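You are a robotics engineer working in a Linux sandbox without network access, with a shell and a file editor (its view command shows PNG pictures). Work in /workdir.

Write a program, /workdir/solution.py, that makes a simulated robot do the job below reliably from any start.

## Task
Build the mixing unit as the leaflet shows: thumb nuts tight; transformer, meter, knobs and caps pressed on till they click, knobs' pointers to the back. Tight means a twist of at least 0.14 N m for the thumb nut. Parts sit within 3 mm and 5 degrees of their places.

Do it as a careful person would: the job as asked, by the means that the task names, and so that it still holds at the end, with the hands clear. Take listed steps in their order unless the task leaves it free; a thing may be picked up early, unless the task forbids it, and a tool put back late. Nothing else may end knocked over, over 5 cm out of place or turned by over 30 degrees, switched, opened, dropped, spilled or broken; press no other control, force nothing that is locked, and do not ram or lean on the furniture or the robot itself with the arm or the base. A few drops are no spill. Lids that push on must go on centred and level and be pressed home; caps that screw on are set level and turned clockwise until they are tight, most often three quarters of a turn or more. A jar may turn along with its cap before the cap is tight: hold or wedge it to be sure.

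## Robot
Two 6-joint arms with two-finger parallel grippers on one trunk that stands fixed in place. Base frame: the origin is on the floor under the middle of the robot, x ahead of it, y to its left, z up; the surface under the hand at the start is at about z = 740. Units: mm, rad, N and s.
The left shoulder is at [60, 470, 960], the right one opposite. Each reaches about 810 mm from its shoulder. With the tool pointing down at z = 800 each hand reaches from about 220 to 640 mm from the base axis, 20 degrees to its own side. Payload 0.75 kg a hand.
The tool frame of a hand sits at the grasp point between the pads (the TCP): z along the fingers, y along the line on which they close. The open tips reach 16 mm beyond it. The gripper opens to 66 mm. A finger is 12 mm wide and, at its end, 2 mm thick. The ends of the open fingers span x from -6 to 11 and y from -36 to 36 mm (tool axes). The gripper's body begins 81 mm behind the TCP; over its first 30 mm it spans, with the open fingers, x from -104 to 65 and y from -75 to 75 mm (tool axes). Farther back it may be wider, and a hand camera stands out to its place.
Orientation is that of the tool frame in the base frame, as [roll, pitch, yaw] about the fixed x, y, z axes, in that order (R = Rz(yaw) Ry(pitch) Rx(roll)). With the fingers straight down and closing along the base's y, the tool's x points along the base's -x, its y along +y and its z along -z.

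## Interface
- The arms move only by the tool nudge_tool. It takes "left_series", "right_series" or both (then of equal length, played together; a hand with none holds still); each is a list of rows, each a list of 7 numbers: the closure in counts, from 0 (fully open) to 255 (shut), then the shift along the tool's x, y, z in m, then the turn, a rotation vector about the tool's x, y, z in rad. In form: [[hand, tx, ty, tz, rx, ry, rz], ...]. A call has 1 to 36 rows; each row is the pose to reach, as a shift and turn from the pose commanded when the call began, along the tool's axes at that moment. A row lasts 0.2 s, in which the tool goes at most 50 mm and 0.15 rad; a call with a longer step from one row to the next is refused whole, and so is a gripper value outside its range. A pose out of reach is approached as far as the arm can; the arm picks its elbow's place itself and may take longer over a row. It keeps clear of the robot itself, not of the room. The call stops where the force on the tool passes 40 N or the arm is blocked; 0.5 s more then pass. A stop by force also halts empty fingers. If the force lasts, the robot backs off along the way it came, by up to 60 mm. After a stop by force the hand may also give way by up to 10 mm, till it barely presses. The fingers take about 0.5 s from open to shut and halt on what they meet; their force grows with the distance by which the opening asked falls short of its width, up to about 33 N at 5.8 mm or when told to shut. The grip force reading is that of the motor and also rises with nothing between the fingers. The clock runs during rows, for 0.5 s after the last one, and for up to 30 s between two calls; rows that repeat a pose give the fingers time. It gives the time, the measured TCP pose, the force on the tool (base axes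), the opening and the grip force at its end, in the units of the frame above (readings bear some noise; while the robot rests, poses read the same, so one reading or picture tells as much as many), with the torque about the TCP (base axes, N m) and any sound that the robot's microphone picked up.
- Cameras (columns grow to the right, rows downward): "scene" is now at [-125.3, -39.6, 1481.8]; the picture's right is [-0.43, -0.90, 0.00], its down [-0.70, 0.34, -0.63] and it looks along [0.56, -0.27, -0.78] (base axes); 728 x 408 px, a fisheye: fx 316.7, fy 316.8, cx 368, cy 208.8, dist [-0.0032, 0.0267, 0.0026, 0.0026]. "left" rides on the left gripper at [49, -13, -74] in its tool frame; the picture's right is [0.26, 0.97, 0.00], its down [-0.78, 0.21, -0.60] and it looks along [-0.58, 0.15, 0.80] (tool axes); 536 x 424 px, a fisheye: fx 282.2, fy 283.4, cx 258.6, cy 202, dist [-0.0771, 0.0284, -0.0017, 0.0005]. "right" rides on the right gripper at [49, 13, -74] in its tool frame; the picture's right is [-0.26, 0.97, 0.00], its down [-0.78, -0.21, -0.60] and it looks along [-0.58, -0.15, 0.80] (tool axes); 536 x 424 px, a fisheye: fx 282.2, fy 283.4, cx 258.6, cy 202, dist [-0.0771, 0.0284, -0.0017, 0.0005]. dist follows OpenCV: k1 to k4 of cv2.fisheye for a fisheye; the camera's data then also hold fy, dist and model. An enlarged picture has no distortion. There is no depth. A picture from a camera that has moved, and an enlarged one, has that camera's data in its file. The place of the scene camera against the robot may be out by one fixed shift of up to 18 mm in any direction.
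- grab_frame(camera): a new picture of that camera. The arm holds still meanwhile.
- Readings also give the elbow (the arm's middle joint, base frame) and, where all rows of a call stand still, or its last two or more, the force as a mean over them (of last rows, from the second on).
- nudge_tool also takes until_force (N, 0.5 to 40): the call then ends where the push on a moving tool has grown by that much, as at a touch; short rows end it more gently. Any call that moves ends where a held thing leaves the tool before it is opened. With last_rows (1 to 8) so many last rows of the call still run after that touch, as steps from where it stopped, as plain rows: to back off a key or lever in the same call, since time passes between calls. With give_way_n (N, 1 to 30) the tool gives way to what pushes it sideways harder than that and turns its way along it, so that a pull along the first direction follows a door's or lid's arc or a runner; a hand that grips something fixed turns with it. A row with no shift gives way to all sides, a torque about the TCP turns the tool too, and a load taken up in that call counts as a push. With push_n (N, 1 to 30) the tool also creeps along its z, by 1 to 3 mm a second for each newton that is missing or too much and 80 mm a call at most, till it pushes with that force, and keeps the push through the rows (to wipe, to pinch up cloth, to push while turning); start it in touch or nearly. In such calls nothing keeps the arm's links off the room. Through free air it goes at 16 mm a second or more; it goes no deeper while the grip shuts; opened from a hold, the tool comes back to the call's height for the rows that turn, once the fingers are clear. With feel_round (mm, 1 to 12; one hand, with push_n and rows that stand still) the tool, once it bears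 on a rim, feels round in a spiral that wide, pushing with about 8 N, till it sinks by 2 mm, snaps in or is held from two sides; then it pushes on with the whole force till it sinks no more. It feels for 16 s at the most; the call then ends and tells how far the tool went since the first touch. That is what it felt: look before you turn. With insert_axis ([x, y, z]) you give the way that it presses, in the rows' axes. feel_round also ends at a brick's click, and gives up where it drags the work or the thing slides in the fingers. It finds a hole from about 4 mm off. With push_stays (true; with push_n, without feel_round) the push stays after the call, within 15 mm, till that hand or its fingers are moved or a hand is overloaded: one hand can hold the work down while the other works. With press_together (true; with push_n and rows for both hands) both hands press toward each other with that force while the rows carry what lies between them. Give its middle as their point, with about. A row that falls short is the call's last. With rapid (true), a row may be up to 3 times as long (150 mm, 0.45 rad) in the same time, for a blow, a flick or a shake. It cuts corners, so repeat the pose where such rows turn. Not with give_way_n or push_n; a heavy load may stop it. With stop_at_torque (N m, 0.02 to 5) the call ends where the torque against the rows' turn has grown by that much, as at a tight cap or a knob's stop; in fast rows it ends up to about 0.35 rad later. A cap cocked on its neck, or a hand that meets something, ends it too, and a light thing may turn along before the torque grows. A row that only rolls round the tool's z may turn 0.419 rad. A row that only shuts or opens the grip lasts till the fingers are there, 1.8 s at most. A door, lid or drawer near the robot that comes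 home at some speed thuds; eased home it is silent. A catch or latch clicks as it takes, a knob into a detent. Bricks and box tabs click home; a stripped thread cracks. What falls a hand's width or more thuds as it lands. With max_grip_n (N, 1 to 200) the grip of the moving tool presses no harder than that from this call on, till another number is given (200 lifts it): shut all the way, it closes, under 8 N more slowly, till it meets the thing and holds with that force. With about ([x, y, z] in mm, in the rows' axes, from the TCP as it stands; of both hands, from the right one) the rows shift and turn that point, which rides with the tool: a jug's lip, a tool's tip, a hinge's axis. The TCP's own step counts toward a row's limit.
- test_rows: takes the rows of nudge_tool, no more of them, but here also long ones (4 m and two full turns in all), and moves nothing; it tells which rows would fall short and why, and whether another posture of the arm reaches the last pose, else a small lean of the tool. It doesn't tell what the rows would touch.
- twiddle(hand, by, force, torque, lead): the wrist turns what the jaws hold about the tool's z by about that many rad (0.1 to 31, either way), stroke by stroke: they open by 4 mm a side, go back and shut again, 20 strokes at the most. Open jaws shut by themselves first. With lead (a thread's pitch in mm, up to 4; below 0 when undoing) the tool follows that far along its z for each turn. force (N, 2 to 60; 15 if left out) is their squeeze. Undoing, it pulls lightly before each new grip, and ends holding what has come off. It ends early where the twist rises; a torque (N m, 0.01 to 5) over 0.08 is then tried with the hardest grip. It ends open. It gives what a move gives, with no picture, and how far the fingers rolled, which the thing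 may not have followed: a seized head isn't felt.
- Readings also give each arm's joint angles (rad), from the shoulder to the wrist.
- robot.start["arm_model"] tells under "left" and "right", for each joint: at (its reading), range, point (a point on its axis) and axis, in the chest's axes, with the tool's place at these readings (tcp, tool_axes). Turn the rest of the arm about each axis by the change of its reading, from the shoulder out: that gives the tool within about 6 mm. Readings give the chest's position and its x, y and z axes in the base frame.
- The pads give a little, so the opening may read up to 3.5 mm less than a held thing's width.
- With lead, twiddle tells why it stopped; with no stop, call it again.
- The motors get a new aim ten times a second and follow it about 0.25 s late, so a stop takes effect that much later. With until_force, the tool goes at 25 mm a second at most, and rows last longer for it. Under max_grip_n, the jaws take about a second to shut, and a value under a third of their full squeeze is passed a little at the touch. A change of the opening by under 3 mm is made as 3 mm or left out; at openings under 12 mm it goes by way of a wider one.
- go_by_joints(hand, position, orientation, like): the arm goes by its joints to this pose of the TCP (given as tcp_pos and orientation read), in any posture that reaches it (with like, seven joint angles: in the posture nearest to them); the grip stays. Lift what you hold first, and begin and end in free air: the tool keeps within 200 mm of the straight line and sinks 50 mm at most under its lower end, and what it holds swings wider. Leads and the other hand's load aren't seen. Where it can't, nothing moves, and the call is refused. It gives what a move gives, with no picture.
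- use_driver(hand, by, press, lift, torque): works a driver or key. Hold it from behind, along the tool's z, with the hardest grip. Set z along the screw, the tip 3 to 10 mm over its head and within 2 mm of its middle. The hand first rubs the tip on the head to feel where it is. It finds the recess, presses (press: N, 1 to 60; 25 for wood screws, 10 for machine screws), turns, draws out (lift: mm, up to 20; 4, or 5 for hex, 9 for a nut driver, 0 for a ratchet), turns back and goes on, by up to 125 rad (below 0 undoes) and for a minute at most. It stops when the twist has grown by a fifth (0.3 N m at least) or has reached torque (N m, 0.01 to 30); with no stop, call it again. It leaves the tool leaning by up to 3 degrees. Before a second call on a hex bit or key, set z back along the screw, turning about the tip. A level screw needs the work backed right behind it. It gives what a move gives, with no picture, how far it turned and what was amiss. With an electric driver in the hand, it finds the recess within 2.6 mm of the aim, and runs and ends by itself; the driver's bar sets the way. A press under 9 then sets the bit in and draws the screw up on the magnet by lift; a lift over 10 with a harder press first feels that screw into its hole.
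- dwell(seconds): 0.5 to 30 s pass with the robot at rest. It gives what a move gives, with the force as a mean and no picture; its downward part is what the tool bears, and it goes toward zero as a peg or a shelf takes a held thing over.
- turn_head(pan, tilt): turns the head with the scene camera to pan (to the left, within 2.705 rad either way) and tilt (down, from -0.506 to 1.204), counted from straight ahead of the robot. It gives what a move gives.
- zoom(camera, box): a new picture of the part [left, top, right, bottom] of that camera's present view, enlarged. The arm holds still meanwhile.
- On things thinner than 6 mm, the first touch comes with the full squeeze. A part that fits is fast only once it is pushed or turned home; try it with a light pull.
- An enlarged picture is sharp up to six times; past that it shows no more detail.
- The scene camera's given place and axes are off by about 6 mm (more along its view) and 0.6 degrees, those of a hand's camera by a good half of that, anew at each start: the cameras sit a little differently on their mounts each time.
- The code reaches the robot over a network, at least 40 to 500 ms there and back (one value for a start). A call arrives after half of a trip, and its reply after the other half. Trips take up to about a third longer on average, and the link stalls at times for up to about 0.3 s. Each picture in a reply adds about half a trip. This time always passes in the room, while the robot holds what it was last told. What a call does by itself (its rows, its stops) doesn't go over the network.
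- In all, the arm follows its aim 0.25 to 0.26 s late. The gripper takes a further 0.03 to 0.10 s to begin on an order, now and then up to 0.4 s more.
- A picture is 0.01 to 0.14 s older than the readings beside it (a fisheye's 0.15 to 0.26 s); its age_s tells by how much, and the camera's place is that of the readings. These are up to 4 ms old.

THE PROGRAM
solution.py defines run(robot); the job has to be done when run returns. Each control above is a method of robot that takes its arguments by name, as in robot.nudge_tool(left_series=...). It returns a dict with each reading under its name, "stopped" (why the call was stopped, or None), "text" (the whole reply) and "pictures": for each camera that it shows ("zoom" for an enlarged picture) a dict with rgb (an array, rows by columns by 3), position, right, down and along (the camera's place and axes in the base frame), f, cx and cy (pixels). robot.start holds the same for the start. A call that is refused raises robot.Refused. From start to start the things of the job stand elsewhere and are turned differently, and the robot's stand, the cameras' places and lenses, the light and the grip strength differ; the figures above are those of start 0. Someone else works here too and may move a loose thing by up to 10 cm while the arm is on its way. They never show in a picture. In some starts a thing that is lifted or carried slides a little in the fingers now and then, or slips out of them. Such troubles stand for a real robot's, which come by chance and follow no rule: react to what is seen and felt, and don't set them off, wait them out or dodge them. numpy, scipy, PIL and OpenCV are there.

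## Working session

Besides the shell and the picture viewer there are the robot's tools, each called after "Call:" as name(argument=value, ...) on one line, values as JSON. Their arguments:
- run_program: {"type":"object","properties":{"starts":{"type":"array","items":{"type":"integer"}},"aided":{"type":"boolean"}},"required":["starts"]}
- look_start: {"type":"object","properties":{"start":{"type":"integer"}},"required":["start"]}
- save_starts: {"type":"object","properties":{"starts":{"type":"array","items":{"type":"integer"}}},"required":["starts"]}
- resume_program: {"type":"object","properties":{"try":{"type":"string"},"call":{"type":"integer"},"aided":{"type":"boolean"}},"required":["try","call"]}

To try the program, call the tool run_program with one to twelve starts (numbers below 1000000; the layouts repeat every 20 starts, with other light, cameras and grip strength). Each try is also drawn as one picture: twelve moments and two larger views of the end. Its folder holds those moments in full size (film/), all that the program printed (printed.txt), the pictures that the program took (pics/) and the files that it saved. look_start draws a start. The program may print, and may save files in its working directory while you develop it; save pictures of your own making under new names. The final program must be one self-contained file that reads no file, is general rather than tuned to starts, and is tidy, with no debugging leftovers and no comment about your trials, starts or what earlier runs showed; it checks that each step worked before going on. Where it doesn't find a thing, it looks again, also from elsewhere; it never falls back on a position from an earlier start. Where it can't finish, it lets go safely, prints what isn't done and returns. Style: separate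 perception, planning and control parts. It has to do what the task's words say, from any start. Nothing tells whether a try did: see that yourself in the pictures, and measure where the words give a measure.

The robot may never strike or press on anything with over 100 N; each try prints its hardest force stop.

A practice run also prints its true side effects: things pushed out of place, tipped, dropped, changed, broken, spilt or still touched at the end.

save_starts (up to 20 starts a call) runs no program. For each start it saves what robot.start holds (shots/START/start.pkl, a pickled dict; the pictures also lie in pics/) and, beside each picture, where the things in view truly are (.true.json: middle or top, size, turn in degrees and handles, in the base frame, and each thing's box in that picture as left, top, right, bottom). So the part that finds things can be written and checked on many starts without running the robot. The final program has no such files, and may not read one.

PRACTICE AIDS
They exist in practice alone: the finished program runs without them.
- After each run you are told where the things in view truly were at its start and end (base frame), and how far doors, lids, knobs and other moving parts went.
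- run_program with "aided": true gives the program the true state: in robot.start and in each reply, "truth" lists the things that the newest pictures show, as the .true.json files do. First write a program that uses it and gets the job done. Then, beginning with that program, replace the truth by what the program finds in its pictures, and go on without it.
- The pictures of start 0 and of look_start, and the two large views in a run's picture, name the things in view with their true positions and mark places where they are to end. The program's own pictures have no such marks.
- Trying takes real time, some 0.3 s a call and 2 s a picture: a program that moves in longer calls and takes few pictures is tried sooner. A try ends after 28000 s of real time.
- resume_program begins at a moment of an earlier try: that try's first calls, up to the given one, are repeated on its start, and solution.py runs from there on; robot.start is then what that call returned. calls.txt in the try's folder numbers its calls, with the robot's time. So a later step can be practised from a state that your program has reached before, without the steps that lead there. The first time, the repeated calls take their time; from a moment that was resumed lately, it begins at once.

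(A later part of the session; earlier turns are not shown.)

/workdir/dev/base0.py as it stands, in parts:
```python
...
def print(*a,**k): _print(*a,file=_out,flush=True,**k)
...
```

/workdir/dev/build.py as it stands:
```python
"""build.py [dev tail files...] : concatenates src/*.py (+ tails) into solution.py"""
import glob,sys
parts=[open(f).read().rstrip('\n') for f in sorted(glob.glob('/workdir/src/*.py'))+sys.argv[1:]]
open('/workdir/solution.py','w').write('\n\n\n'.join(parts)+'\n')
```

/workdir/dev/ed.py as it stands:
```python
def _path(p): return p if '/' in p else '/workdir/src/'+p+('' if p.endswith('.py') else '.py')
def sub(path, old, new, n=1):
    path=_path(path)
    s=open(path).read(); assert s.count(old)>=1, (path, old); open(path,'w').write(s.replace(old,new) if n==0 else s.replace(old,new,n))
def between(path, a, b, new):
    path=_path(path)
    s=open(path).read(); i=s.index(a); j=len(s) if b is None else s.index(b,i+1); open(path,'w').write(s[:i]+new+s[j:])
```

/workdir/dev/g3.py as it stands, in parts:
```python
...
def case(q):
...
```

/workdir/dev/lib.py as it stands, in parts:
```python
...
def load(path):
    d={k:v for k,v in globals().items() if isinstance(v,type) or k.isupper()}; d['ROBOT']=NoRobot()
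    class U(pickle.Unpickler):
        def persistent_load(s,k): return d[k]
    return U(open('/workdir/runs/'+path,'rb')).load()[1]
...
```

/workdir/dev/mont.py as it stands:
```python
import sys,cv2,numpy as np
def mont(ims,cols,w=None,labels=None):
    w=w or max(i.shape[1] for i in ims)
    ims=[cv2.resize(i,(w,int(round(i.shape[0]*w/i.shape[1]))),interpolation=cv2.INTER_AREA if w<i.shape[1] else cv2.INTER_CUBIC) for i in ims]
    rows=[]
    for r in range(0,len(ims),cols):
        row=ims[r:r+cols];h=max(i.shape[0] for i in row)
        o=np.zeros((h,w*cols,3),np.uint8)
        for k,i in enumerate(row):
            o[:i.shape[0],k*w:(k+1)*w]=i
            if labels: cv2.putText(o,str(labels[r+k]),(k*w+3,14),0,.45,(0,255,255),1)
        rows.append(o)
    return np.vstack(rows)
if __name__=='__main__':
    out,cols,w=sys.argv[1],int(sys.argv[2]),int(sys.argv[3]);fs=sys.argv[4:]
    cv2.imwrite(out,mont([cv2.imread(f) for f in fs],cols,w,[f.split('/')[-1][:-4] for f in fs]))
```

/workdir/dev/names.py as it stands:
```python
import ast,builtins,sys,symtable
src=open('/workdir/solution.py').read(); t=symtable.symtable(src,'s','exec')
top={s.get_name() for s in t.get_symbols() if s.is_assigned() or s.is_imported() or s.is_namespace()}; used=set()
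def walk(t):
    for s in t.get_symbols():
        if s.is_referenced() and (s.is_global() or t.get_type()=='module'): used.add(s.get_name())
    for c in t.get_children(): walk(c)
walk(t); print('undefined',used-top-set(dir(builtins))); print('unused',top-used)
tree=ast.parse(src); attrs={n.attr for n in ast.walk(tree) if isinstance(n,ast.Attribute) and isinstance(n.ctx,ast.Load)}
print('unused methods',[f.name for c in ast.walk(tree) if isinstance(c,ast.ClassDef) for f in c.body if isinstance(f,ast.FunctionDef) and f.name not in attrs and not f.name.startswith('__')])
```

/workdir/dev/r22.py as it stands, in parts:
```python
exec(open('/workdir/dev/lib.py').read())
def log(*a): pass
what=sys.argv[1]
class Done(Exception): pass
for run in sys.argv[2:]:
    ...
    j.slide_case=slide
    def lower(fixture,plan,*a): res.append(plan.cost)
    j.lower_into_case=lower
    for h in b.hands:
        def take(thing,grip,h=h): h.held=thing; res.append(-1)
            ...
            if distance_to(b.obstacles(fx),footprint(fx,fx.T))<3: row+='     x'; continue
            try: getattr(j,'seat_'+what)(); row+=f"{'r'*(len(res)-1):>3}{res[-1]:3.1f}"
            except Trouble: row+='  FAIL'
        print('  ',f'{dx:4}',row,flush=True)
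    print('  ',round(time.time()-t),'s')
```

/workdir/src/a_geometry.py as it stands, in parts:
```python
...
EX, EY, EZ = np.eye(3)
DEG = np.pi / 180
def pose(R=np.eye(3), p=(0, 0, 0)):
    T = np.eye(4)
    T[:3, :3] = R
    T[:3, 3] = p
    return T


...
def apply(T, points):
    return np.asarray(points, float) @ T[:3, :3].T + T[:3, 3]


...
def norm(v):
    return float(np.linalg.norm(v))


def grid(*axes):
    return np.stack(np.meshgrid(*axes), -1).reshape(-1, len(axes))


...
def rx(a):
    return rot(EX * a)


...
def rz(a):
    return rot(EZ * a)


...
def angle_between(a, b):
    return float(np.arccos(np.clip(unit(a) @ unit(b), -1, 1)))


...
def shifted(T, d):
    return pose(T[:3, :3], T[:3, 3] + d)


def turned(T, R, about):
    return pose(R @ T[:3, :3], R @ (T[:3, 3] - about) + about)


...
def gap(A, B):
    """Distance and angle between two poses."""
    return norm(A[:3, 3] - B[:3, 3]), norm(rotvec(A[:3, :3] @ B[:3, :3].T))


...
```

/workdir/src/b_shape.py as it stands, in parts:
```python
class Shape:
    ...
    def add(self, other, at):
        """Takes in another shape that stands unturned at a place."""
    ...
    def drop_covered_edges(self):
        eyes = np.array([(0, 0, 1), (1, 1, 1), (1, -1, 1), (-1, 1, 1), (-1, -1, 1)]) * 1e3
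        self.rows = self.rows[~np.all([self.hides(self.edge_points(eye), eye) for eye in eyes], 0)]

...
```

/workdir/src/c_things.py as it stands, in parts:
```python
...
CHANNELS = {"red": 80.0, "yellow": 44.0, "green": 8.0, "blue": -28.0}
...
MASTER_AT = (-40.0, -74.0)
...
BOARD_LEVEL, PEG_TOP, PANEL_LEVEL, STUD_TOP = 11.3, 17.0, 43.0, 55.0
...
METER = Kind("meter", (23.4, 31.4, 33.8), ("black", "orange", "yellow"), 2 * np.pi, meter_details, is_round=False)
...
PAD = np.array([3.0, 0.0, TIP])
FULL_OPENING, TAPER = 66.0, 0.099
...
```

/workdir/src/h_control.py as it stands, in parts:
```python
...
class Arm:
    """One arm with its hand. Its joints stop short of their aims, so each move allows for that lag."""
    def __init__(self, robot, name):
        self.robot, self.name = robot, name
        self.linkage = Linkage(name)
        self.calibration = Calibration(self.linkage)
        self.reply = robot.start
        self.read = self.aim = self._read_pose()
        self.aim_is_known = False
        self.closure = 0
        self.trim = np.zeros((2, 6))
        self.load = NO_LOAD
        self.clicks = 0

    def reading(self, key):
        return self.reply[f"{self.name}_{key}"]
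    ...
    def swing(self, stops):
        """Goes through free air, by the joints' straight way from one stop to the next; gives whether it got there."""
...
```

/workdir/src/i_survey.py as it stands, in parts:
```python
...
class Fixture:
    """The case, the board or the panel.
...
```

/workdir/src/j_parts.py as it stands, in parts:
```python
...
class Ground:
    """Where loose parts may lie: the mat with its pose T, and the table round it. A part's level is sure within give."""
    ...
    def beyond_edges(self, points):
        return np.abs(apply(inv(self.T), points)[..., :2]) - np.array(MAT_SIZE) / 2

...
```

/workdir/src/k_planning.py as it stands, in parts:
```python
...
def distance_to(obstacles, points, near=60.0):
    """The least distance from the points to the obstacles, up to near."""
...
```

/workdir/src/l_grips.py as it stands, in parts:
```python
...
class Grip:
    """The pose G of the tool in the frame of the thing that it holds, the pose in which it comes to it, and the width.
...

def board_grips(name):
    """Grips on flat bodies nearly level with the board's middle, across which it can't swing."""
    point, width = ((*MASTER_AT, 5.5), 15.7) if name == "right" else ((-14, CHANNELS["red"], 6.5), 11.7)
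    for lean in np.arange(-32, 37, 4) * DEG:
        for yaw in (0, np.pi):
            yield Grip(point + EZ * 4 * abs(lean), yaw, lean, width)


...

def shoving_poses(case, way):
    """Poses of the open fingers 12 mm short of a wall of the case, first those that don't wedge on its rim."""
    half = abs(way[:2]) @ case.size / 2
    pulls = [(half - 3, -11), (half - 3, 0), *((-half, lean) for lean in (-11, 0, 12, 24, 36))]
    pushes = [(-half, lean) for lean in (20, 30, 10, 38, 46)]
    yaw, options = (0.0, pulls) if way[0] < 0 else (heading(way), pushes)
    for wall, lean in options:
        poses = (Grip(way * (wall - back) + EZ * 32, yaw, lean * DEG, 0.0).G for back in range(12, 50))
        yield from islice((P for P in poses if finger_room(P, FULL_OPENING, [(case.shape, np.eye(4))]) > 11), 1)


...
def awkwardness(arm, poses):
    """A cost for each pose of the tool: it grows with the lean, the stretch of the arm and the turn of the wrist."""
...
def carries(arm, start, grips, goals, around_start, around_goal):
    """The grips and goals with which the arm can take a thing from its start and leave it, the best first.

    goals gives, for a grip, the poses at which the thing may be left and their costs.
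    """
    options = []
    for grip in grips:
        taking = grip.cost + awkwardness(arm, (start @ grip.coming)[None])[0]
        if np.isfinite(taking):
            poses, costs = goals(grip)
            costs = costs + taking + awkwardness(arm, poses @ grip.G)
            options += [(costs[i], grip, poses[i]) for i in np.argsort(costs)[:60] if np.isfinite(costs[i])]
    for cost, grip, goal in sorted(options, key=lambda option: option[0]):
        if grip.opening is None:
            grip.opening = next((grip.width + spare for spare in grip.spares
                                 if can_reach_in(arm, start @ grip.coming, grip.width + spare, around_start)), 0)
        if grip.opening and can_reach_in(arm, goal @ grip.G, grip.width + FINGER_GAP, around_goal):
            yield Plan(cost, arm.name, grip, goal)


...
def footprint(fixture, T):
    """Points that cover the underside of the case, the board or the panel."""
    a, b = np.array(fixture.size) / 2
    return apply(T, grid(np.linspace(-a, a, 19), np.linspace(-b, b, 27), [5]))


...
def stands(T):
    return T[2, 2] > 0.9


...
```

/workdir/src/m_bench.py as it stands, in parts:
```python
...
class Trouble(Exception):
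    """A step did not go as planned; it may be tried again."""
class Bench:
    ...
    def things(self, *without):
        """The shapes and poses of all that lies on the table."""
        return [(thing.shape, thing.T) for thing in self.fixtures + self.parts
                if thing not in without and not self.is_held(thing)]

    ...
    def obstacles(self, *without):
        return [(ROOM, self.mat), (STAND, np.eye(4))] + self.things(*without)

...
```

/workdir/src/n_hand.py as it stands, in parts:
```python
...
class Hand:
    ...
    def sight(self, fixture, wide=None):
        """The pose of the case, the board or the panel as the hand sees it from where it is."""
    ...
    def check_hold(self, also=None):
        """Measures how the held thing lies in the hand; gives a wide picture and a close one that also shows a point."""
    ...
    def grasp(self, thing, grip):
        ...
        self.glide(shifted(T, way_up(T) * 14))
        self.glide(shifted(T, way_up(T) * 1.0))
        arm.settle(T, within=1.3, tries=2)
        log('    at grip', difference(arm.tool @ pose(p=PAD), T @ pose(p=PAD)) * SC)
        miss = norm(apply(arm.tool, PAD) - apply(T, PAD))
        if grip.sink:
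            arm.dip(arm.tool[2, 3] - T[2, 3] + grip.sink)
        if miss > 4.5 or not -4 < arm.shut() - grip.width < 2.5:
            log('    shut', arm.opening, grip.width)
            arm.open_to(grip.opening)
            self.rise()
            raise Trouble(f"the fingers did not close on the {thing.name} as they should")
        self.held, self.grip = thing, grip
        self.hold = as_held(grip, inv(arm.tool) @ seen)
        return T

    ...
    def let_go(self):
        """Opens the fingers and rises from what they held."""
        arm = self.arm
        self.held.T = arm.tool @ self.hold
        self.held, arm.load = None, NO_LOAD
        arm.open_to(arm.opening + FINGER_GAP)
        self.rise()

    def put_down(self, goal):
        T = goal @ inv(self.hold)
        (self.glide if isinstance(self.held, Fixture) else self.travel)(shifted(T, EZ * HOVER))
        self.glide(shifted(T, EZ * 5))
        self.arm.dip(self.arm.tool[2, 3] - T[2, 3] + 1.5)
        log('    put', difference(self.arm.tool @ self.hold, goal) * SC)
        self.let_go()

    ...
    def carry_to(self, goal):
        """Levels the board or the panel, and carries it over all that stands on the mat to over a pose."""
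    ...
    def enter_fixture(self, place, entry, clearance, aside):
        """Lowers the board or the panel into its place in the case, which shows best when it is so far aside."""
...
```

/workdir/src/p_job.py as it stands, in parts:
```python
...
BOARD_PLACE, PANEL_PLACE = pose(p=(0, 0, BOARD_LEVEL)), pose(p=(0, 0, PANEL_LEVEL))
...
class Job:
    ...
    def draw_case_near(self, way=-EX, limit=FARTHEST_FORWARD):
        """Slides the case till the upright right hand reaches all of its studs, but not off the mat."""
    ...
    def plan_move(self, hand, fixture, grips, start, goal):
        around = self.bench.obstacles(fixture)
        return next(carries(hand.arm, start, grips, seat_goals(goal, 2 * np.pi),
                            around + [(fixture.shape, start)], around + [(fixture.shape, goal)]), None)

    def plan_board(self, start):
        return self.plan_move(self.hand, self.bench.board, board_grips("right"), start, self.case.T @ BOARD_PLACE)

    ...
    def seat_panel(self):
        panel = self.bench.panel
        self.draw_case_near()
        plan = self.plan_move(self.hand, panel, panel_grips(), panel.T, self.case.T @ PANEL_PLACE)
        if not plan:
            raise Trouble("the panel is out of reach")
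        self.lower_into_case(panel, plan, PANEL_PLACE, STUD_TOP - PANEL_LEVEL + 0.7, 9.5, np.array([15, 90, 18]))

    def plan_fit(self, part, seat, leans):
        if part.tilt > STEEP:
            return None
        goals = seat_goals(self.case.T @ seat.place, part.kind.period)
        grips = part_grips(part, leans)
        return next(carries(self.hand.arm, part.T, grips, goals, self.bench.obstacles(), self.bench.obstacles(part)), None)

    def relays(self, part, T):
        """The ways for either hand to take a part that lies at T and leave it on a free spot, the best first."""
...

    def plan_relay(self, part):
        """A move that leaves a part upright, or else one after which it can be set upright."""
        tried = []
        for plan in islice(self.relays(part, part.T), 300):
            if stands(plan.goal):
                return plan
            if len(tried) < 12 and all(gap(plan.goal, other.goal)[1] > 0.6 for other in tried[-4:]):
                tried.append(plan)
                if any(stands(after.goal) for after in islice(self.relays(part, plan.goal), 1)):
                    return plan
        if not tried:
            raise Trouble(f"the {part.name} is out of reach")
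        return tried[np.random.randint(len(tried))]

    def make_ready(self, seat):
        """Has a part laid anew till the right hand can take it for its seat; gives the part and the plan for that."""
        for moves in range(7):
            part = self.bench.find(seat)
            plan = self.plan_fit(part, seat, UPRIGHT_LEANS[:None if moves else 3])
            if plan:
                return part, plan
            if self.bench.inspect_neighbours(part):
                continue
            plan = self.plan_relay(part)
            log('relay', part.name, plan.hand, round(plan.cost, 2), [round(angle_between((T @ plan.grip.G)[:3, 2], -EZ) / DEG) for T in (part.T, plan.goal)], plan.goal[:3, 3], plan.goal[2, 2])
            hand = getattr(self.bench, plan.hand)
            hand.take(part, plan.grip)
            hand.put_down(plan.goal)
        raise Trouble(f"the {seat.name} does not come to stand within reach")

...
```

```bash
cd /workdir && python3 - <<'E'
exec(open('/workdir/dev/ed.py').read())
between('l_grips','def board_grips(','def shoving_poses(','''def board_grips(for_seating):
    """Grips on flat bodies nearly level with the board's middle, across which it can't swing."""
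    bodies = [((*MASTER_AT, 5.5), 15.7)] if for_seating else [((-14, y, 6.5), 11.7) for y in CHANNELS.values()]
    for point, width in bodies:
        for lean in np.arange(-32, 37, 4) * DEG:
            for yaw in (0, np.pi):
                yield Grip(point + EZ * 4 * abs(lean), yaw, lean, width)


def panel_grips(for_seating):
    """Grips with the tips down on the plate, on a handle's front leg, which leans flat against the lower finger."""
    side = -1 if for_seating else 1
    for lean, cost in ((10, 0.0), (0, 0.15), (20, 0.15), (-10, 0.4)):
        grip = Grip(np.array([-32.5, 117 * side, 7.5]), 0.0, lean * DEG, 8.0, cost)
        grip.G = grip.coming = turned(grip.G, rx(-side * TAPER), apply(grip.G, PAD))
        grip.spares, grip.sink = (9,), 6.0
        yield grip


''')
between('p_job','    def plan_board(self','    def plan_fit(','''    def bring_near(self, fixture, grips, plan_from, cost):
        """Has the board or the panel set down where the right hand takes it at less than this cost, if that can be done."""
        bench, options = self.bench, []
        for shift in grid(np.arange(-75, 46, 15), np.arange(-165, 106, 15), [0]):
            T = shifted(fixture.T, bench.mat[:3, :3] @ shift)
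            on_mat = Ground(bench.mat).beyond_edges(T[:3, 3]).max() < -45
            if on_mat and distance_to(bench.obstacles(fixture)[:1] + bench.things(fixture), footprint(fixture, T) + EZ * 5) > 8:
                plan = plan_from(T)
                options += [(plan.cost + norm(shift) / 200, T)] if plan and plan.cost < cost else []
        moves = []
        for later, T in sorted(options, key=lambda option: option[0]):
            plans = filter(None, (self.plan_move(hand, fixture, grips(False), fixture.T, T) for hand in bench.hands))
            moves += [(later + 0.5 * plan.cost, plan) for plan in plans]
            if len(moves) > 8:
                break
        if moves:
            plan = min(moves, key=lambda move: move[0])[1]
            log('near', plan.hand, plan.goal[:2, 3] - fixture.T[:2, 3], plan.grip.G[:3, 3], angle_between(plan.grip.G[:3, 2], -EZ) / DEG)
            self.move(fixture, plan)

    def move(self, thing, plan):
        hand = getattr(self.bench, plan.hand)
        hand.take(thing, plan.grip)
        hand.put_down(plan.goal)

    def lower_into_case(self, fixture, grips, place, entry, clearance, aside):
        def plan_from(T):
            return self.plan_move(hand, fixture, grips(True), T, self.case.T @ place)

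        hand = self.hand
        self.draw_case_near()
        plan = plan_from(fixture.T)
        if not fixture.askew and (not plan or plan.cost > 1.7):
            self.bring_near(fixture, grips, plan_from, plan.cost - 0.3 if plan else np.inf)
            plan = plan_from(fixture.T)
        if not plan:
            raise Trouble(f"the {fixture.name} is out of reach")
        log('grip', plan.cost, angle_between(plan.grip.G[:3, 2], -EZ) / DEG)
        hand.take(fixture, plan.grip)
        hand.carry_to(shifted(plan.goal, aside))
        hand.sight(self.case, hand.check_hold()[0])
        hand.enter_fixture(place, entry, clearance, aside)
        hand.let_go()
        self.bench.fixtures.remove(fixture)
        self.case.shape.add(fixture.shape, place[:3, 3])
        self.case.shape.drop_covered_edges()

    def seat_board(self):
        self.lower_into_case(self.bench.board, board_grips, BOARD_PLACE, PEG_TOP - BOARD_LEVEL, 4.5, EZ * 18)

    def seat_panel(self):
        self.lower_into_case(self.bench.panel, panel_grips, PANEL_PLACE, STUD_TOP - PANEL_LEVEL + 0.7, 9.5, (15, 90, 18))

''')
sub('p_job','''            hand = getattr(self.bench, plan.hand)
            hand.take(part, plan.grip)
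            hand.put_down(plan.goal)
        raise''','''            self.move(part, plan)
        raise''')
sub('p_job',"def lower_into_case(self, fixture, grips, place, entry, clearance, aside):\n","def lower_into_case(self, fixture, grips, place, entry, clearance, aside):\n        \"\"\"Seats the board or the panel, which meets its pegs or studs entry mm over its place.\"\"\"\n")
sub('p_job','(15, 90, 18))','np.array([15, 90, 18]))')
E
python3 - <<'E'
s=open('/workdir/dev/r22.py').read()
s=s.replace('''    def lower(fixture,plan,*a): res.append(plan.cost)
    j.lower_into_case=lower
''','''    def carry(goal): raise Done
    b.right.carry_to=carry
''').replace("def log(*a): pass","def log(*a):\n    if a[0]=='grip': res.append(a[1])\nres=[]").replace('''            try: getattr(j,'seat_'+what)(); row+=f"{'r'*(len(res)-1):>3}{res[-1]:3.1f}"
''','''            try: getattr(j,'seat_'+what)()
            except Done: b.right.held=None; row+=f"{'r'*(len(res)-2):>3}{res[-2]:3.1f}"
''')
open('/workdir/dev/r22.py','w').write(s)
E
(python3 dev/r22.py board 043_start225 043_start235 > /tmp/a.txt 2>&1 & python3 dev/r22.py board 043_start220 035_start171 > /tmp/b.txt 2>&1;  python3 dev/r22.py panel 043_start220 042_start214 > /tmp/c.txt 2>&1; wait); paste /tmp/a.txt /tmp/b.txt /tmp/c.txt | expand -t 52
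```

```text
043_start225 [582. 121.]                            043_start220 [526. -45.]                            043_start220 [ 518. -649.]
     90               r1.7     x     x                   90               FAIL     x     x                   90                  x     x     x            
     60         r1.4  r1.4     x     x     x             60         FAIL   0.8     x     x     x             60            x     x     x     x  r0.3      
     30   r1.4  r1.4  r1.4  r1.4  r1.4  r1.4   1.4       30   r0.3   0.7   0.4   0.2     x     x     x       30      x     x     x     x     x   0.4  r0.2
      0   r1.4  r1.4  r1.4  r1.4  r1.4   1.4     x        0    0.8   0.4   0.2   0.1   0.0   0.0     x        0      x     x   0.2   0.2   0.2   0.2   0.4
    -30   r1.4  r1.4  r1.4  r1.4     x     x     x      -30      x     x     x     x     x     x     x      -30      x     x   0.2   0.2   0.2   0.2   0.2
    -60            x     x     x     x     x            -60            x     x     x     x     x            -60            x     x     x     x     x      
    -90                  x     x     x                  -90                  x     x     x                  -90                  x     x     x            
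   12 s                                                11 s                                                1 s
043_start235 [540. 145.]                            035_start171 [475. 106.]                            042_start214 [ 579. -583.]
     90               FAIL     x     x              Traceback (most recent call last):                       90                  x     x     x            
     60         r1.4  r1.4     x     x     x          File "/workdir/dev/r22.py", line 28, in <module>       60            x     x     x     x  r0.2      
     30   r1.2  r1.2  r1.2  r1.2     x     x     x      try: getattr(j,'seat_'+what)()                       30      x     x     x     x     x   0.5  r0.2
      0   r1.2  r1.2  r1.2  r1.2  r1.2  r1.2     x           ~~~~~~~~~~~~~~~~~~~~~~~^^                        0      x     x   0.2   0.2   0.2   0.2   0.4
    -30   r1.2  r1.2  r1.2  r1.2  r1.2   1.2     x    File "/workdir/src/p_job.py", line 136, in seat_board                                                     -30      x     x     x     x     x     x     x
    -60            x     x     x     x     x            self.lower_into_case(self.bench.board, board_grips, BOARD_PLACE, PEG_TOP - BOARD_LEVEL, 4.5, EZ * 18)                                                       -60            x     x     x     x     x      
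    -90                  x     x     x                  ~~~~~~~~~~~~~~~~~~~~^^^^^^^^^^^^^^^^^^^^^^^^^^^^^^^^^^^^^^^^^^^^^^^^^^^^^^^^^^^^^^^^^^^^^^^^^^^^^^^^^                                                       -90                  x     x     x            
   14 s                                               File "/workdir/src/p_job.py", line 120, in lower_into_case                                               1 s
                                                        if not fixture.askew and (not plan or plan.cost > 1.7):                                             
                                                               ^^^^^^^^^^^^^                            
                                                    AttributeError: 'Fixture' object has no attribute 'askew'                                               
```

```bash
cd /workdir && python3 - <<'E'
exec(open('/workdir/dev/ed.py').read())
between('p_job','    def plan_relay(','    def make_ready(','''    def cost_to_stand(self, part, T):
        """What it costs to set a part upright from a pose. Less counts where there are several ways."""
        costs = [plan.cost for plan in islice(self.relays(part, T), 40) if stands(plan.goal)]
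        return costs[0] + 3 / len(costs) ** 0.5 if costs else 20.0

    def plan_relay(self, part):
        """A move that leaves a part upright, or else the one after which it is best set upright."""
        plans = []
        for plan in islice(self.relays(part, part.T), 400):
            if stands(plan.goal):
                return plan
            if len(plans) < 14 and all(gap(plan.goal, other.goal)[1] > 0.6 or gap(plan.goal, other.goal)[0] > 50 for other in plans):
                plans.append(plan)
        if not plans:
            raise Trouble(f"the {part.name} is out of reach")
        return min(plans, key=lambda plan: plan.cost + self.cost_to_stand(part, plan.goal) + np.random.uniform(0, 0.3))

''')
sub('l_grips','''        taking = grip.cost + awkwardness(arm, (start @ grip.coming)[None])[0]
''','''        T = start @ grip.coming
        failures = sum(shift < 10 and turn < 0.25 for shift, turn in (gap(T, other) for other in arm.failed_grips))
        taking = grip.cost + awkwardness(arm, T[None])[0] + 2 * failures
''')
sub('h_control','        self.clicks = 0\n','        self.clicks = 0\n        self.failed_grips = []\n')
sub('n_hand',"""            log('    shut', arm.opening, grip.width)
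""","""            log('    shut', arm.opening, grip.width)
            arm.failed_grips.append(T)
""")
E
cat >> dev/lib.py <<'E'
Arm.failed_grips=[]; Fixture.askew=False; Fixture.home=None
E
cat > dev/r23.py <<'E'
exec(open('/workdir/dev/lib.py').read())
j=load('043_start222/s2.ck'); b=j.bench
m=[p for p in b.parts if p.kind is METER][0]; print(m.centre,m.T[:3,2],m.tilt/DEG)
_c=Job.cost_to_stand
def c(s,p,T):
    t=time.time(); v=_c(s,p,T); print('   ',apply(T,p.kind.middle).round(),T[:3,2].round(1),round(v,2),f'{time.time()-t:.1f}s'); return v
Job.cost_to_stand=c
for flip in (0,1):
    T0=m.T
    if flip: m.T=turned(m.T,rz(np.pi),m.centre)
    for k in range(2):
        t=time.time(); pl=j.plan_relay(m); print(pl.hand,round(pl.cost,2),lean(m.T@pl.grip.G),lean(pl.goal@pl.grip.G),apply(pl.goal,m.kind.middle).round(),pl.goal[:3,2].round(1),f'{time.time()-t:.0f}s'); m.T=pl.goal
        if stands(m.T): break
    m.T=T0
E
python3 dev/r23.py
```

```text
[456.02 188.78 760.24] [0.91 0.41 0.01] 89.16051688054439
    [397. -68. 762.] [ 0.5 -0.9  0. ] 20.0 0.5s
    [397. -68. 762.] [-0.6  0.8  0. ] 2.68 0.7s
    [397. -68. 762.] [ 1.  -0.3  0. ] 20.0 0.7s
    [397. -68. 762.] [0.2 1.  0. ] 2.72 0.6s
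    [397. -68. 762.] [-0.4 -0.9  0. ] 20.0 0.6s
    [397. -68. 760.] [0.7 0.7 0. ] 20.0 0.4s
    [397. -68. 760.] [-1.  -0.1  0. ] 2.72 0.7s
    [467. -69. 760.] [-0.7 -0.7  0. ] 3.56 0.8s
    [467. -69. 762.] [ 0.5 -0.9  0. ] 20.0 0.6s
    [467. -69. 762.] [ 1.  -0.3  0. ] 20.0 0.4s
    [467. -69. 760.] [-1.  -0.1  0. ] 2.81 0.8s
left 5.96 17 15 [397. -68. 762.] [-0.6  0.8  0. ] 10s
right 2.21 34 42 [397. -68. 767.] [ 0.2 -0.1  1. ] 0s
left 3.17 41 35 [467. -69. 767.] [ 0.1 -0.2  1. ] 0s
```

```bash
cd /workdir && grep -v "settle\|withheld" runs/043_start226/out.txt | grep -B9 -A8 "TROUBLE" | cut -c1-260 | grep -v "parts \["; echo; grep -v "settle\|withheld" runs/043_start237/out.txt | grep -B12 -A8 "TROUBLE the panel" | cut -c1-130 | grep -v "parts \["
```

```text
[1140 2021s] STEP 11 the red gain knob at [22. 80.]
[1140 2021s] case needs 0 [-1. -0. -0.]
[1151 2032s]     view right ('red gain knob', 0.72, 60, array([ 282.3, -786.6,  749.2]), 85, 20, 4)
[1151 2033s] relay red gain knob right 1.95 [36, 35] [ 325.53 -755.44  750.41] 0.9702957262759965
[1156 2038s]     track 0.86 [   0.21   -0.08   -0.31 2827.44  725.65 -207.67]
[1159 2040s]     at grip [-0.2   0.57 -0.6   8.4   2.46  0.92]
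[1163 2043s]     hold 0.91 [   -5.27     0.52    -5.94 -2270.02   -11.04  1860.1 ] 18.6
[1166 2048s]    >> nudge_tool stopped in row 4 (right hand): the force on the tool passed its limit at 56 N (the readings are from after the stop); the commanded pose is now the measured one
[1166 2048s] TROUBLE the hand was stopped on its way
[1175 2060s]    refound case 0.81 [-0.47  0.6  -0.04  0.08 -0.02 -0.43]
[1179 2068s]     put [-1.68  0.5   0.3  10.43  2.96 -4.29]
[1181 2069s] case needs 0 [-1. -0. -0.]
[1187 2074s]     view right ('red gain knob', 0.93, 130, array([ 323.6, -754.1,  755.9]), 0, 93, 34)
[1187 2074s] fit red gain knob 0.04 0
[1193 2078s]     track 0.89 [-0.22 -0.42 -0.53 -5.94  5.97  5.1 ]
[1195 2080s]     at grip [-0.62  0.51  1.24  1.83  1.   -1.81]

[393 757s]     hold 0.93 [-0.02 -0.05 -0.08  1.64  4.4   1.81] 9.0
[393 757s]     sight case [0.77] 971 [-0.26  0.   -1.56 -2.17  3.01 -0.15]
[395 759s]     hold 0.93 [ 0.01  0.01  0.05 -0.   -0.27  0.68] 9.0
[395 760s]     sight case [0.76] 714 [ 0.21 -0.36 -1.37 -1.92  5.81 -0.51]
[404 772s]     hold 0.94 [ 0.14  0.02 -0.04 -4.06  7.1   0.68] 8.8
[404 772s]    dip (0, 0) [ 2.14  1.86 14.29  3.44 -6.4   3.6 ] [-6.1, 0.8, 9.4]
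[406 775s]     hold 0.93 [-0.04  0.01 -0.03  1.57  3.2  -1.46] 9.0
[408 777s]     hold 0.94 [-0.07 -0.01  0.11 -0.42  2.44 -0.48] 9.0
[408 777s]     sight case [0.77] 714 [ 0.63  0.52  0.14  4.49 -0.13  0.77]
[418 789s]     hold 0.92 [ -0.03   0.41  -0.14 -41.67  47.79  20.56] 8.0
[418 789s]    dip (0, 0) [  0.32   0.39  11.92  44.73  60.01 -11.9 ] [0.0, 0.3, -3.3]
[420 795s]     hold 0.93 [ -0.35  -0.08   1.27 116.57  60.09 120.91] 8.5
[420 795s] TROUBLE the panel has turned in the fingers
[421 802s]    >> nudge_tool stopped in row 6 (right hand): the held thing left the tool; the commanded pose is now the measured on
[427 809s]     put [ -0.18   2.62  -0.37  15.94  11.45 -10.39]
[436 885s]    refound case 0.44 [ 0.13 -0.53  0.01 -0.   -0.01 -2.17]
[436 906s]    refound panel 0.38 [  53.16  241.07    0.43  -17.49   -9.08 -280.61]
[437 929s]    askew panel 0.97 [  40.77  -20.41   57.46   -3.97   35.22 -311.38]
[437 930s] case needs 0 [-1. -0. -0.]
[437 930s] grip 0.1820283919584236 11.482473916745825
```

```bash
cd /workdir && python3 dev/build.py dev/tail.py dev/e19.py && python3 dev/names.py && cp -r src backup/src_1620 && rm -rf runs/00* runs/01* runs/02* && du -sh runs
```

```text
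undefined set()
unused {'GAIN_X', 'plain', 'traceback', 'sys', 'resumed', 'dump', 'io', 'run', 'truth'}
unused methods ['persistent_id', 'persistent_load']
7.4G	runs
```

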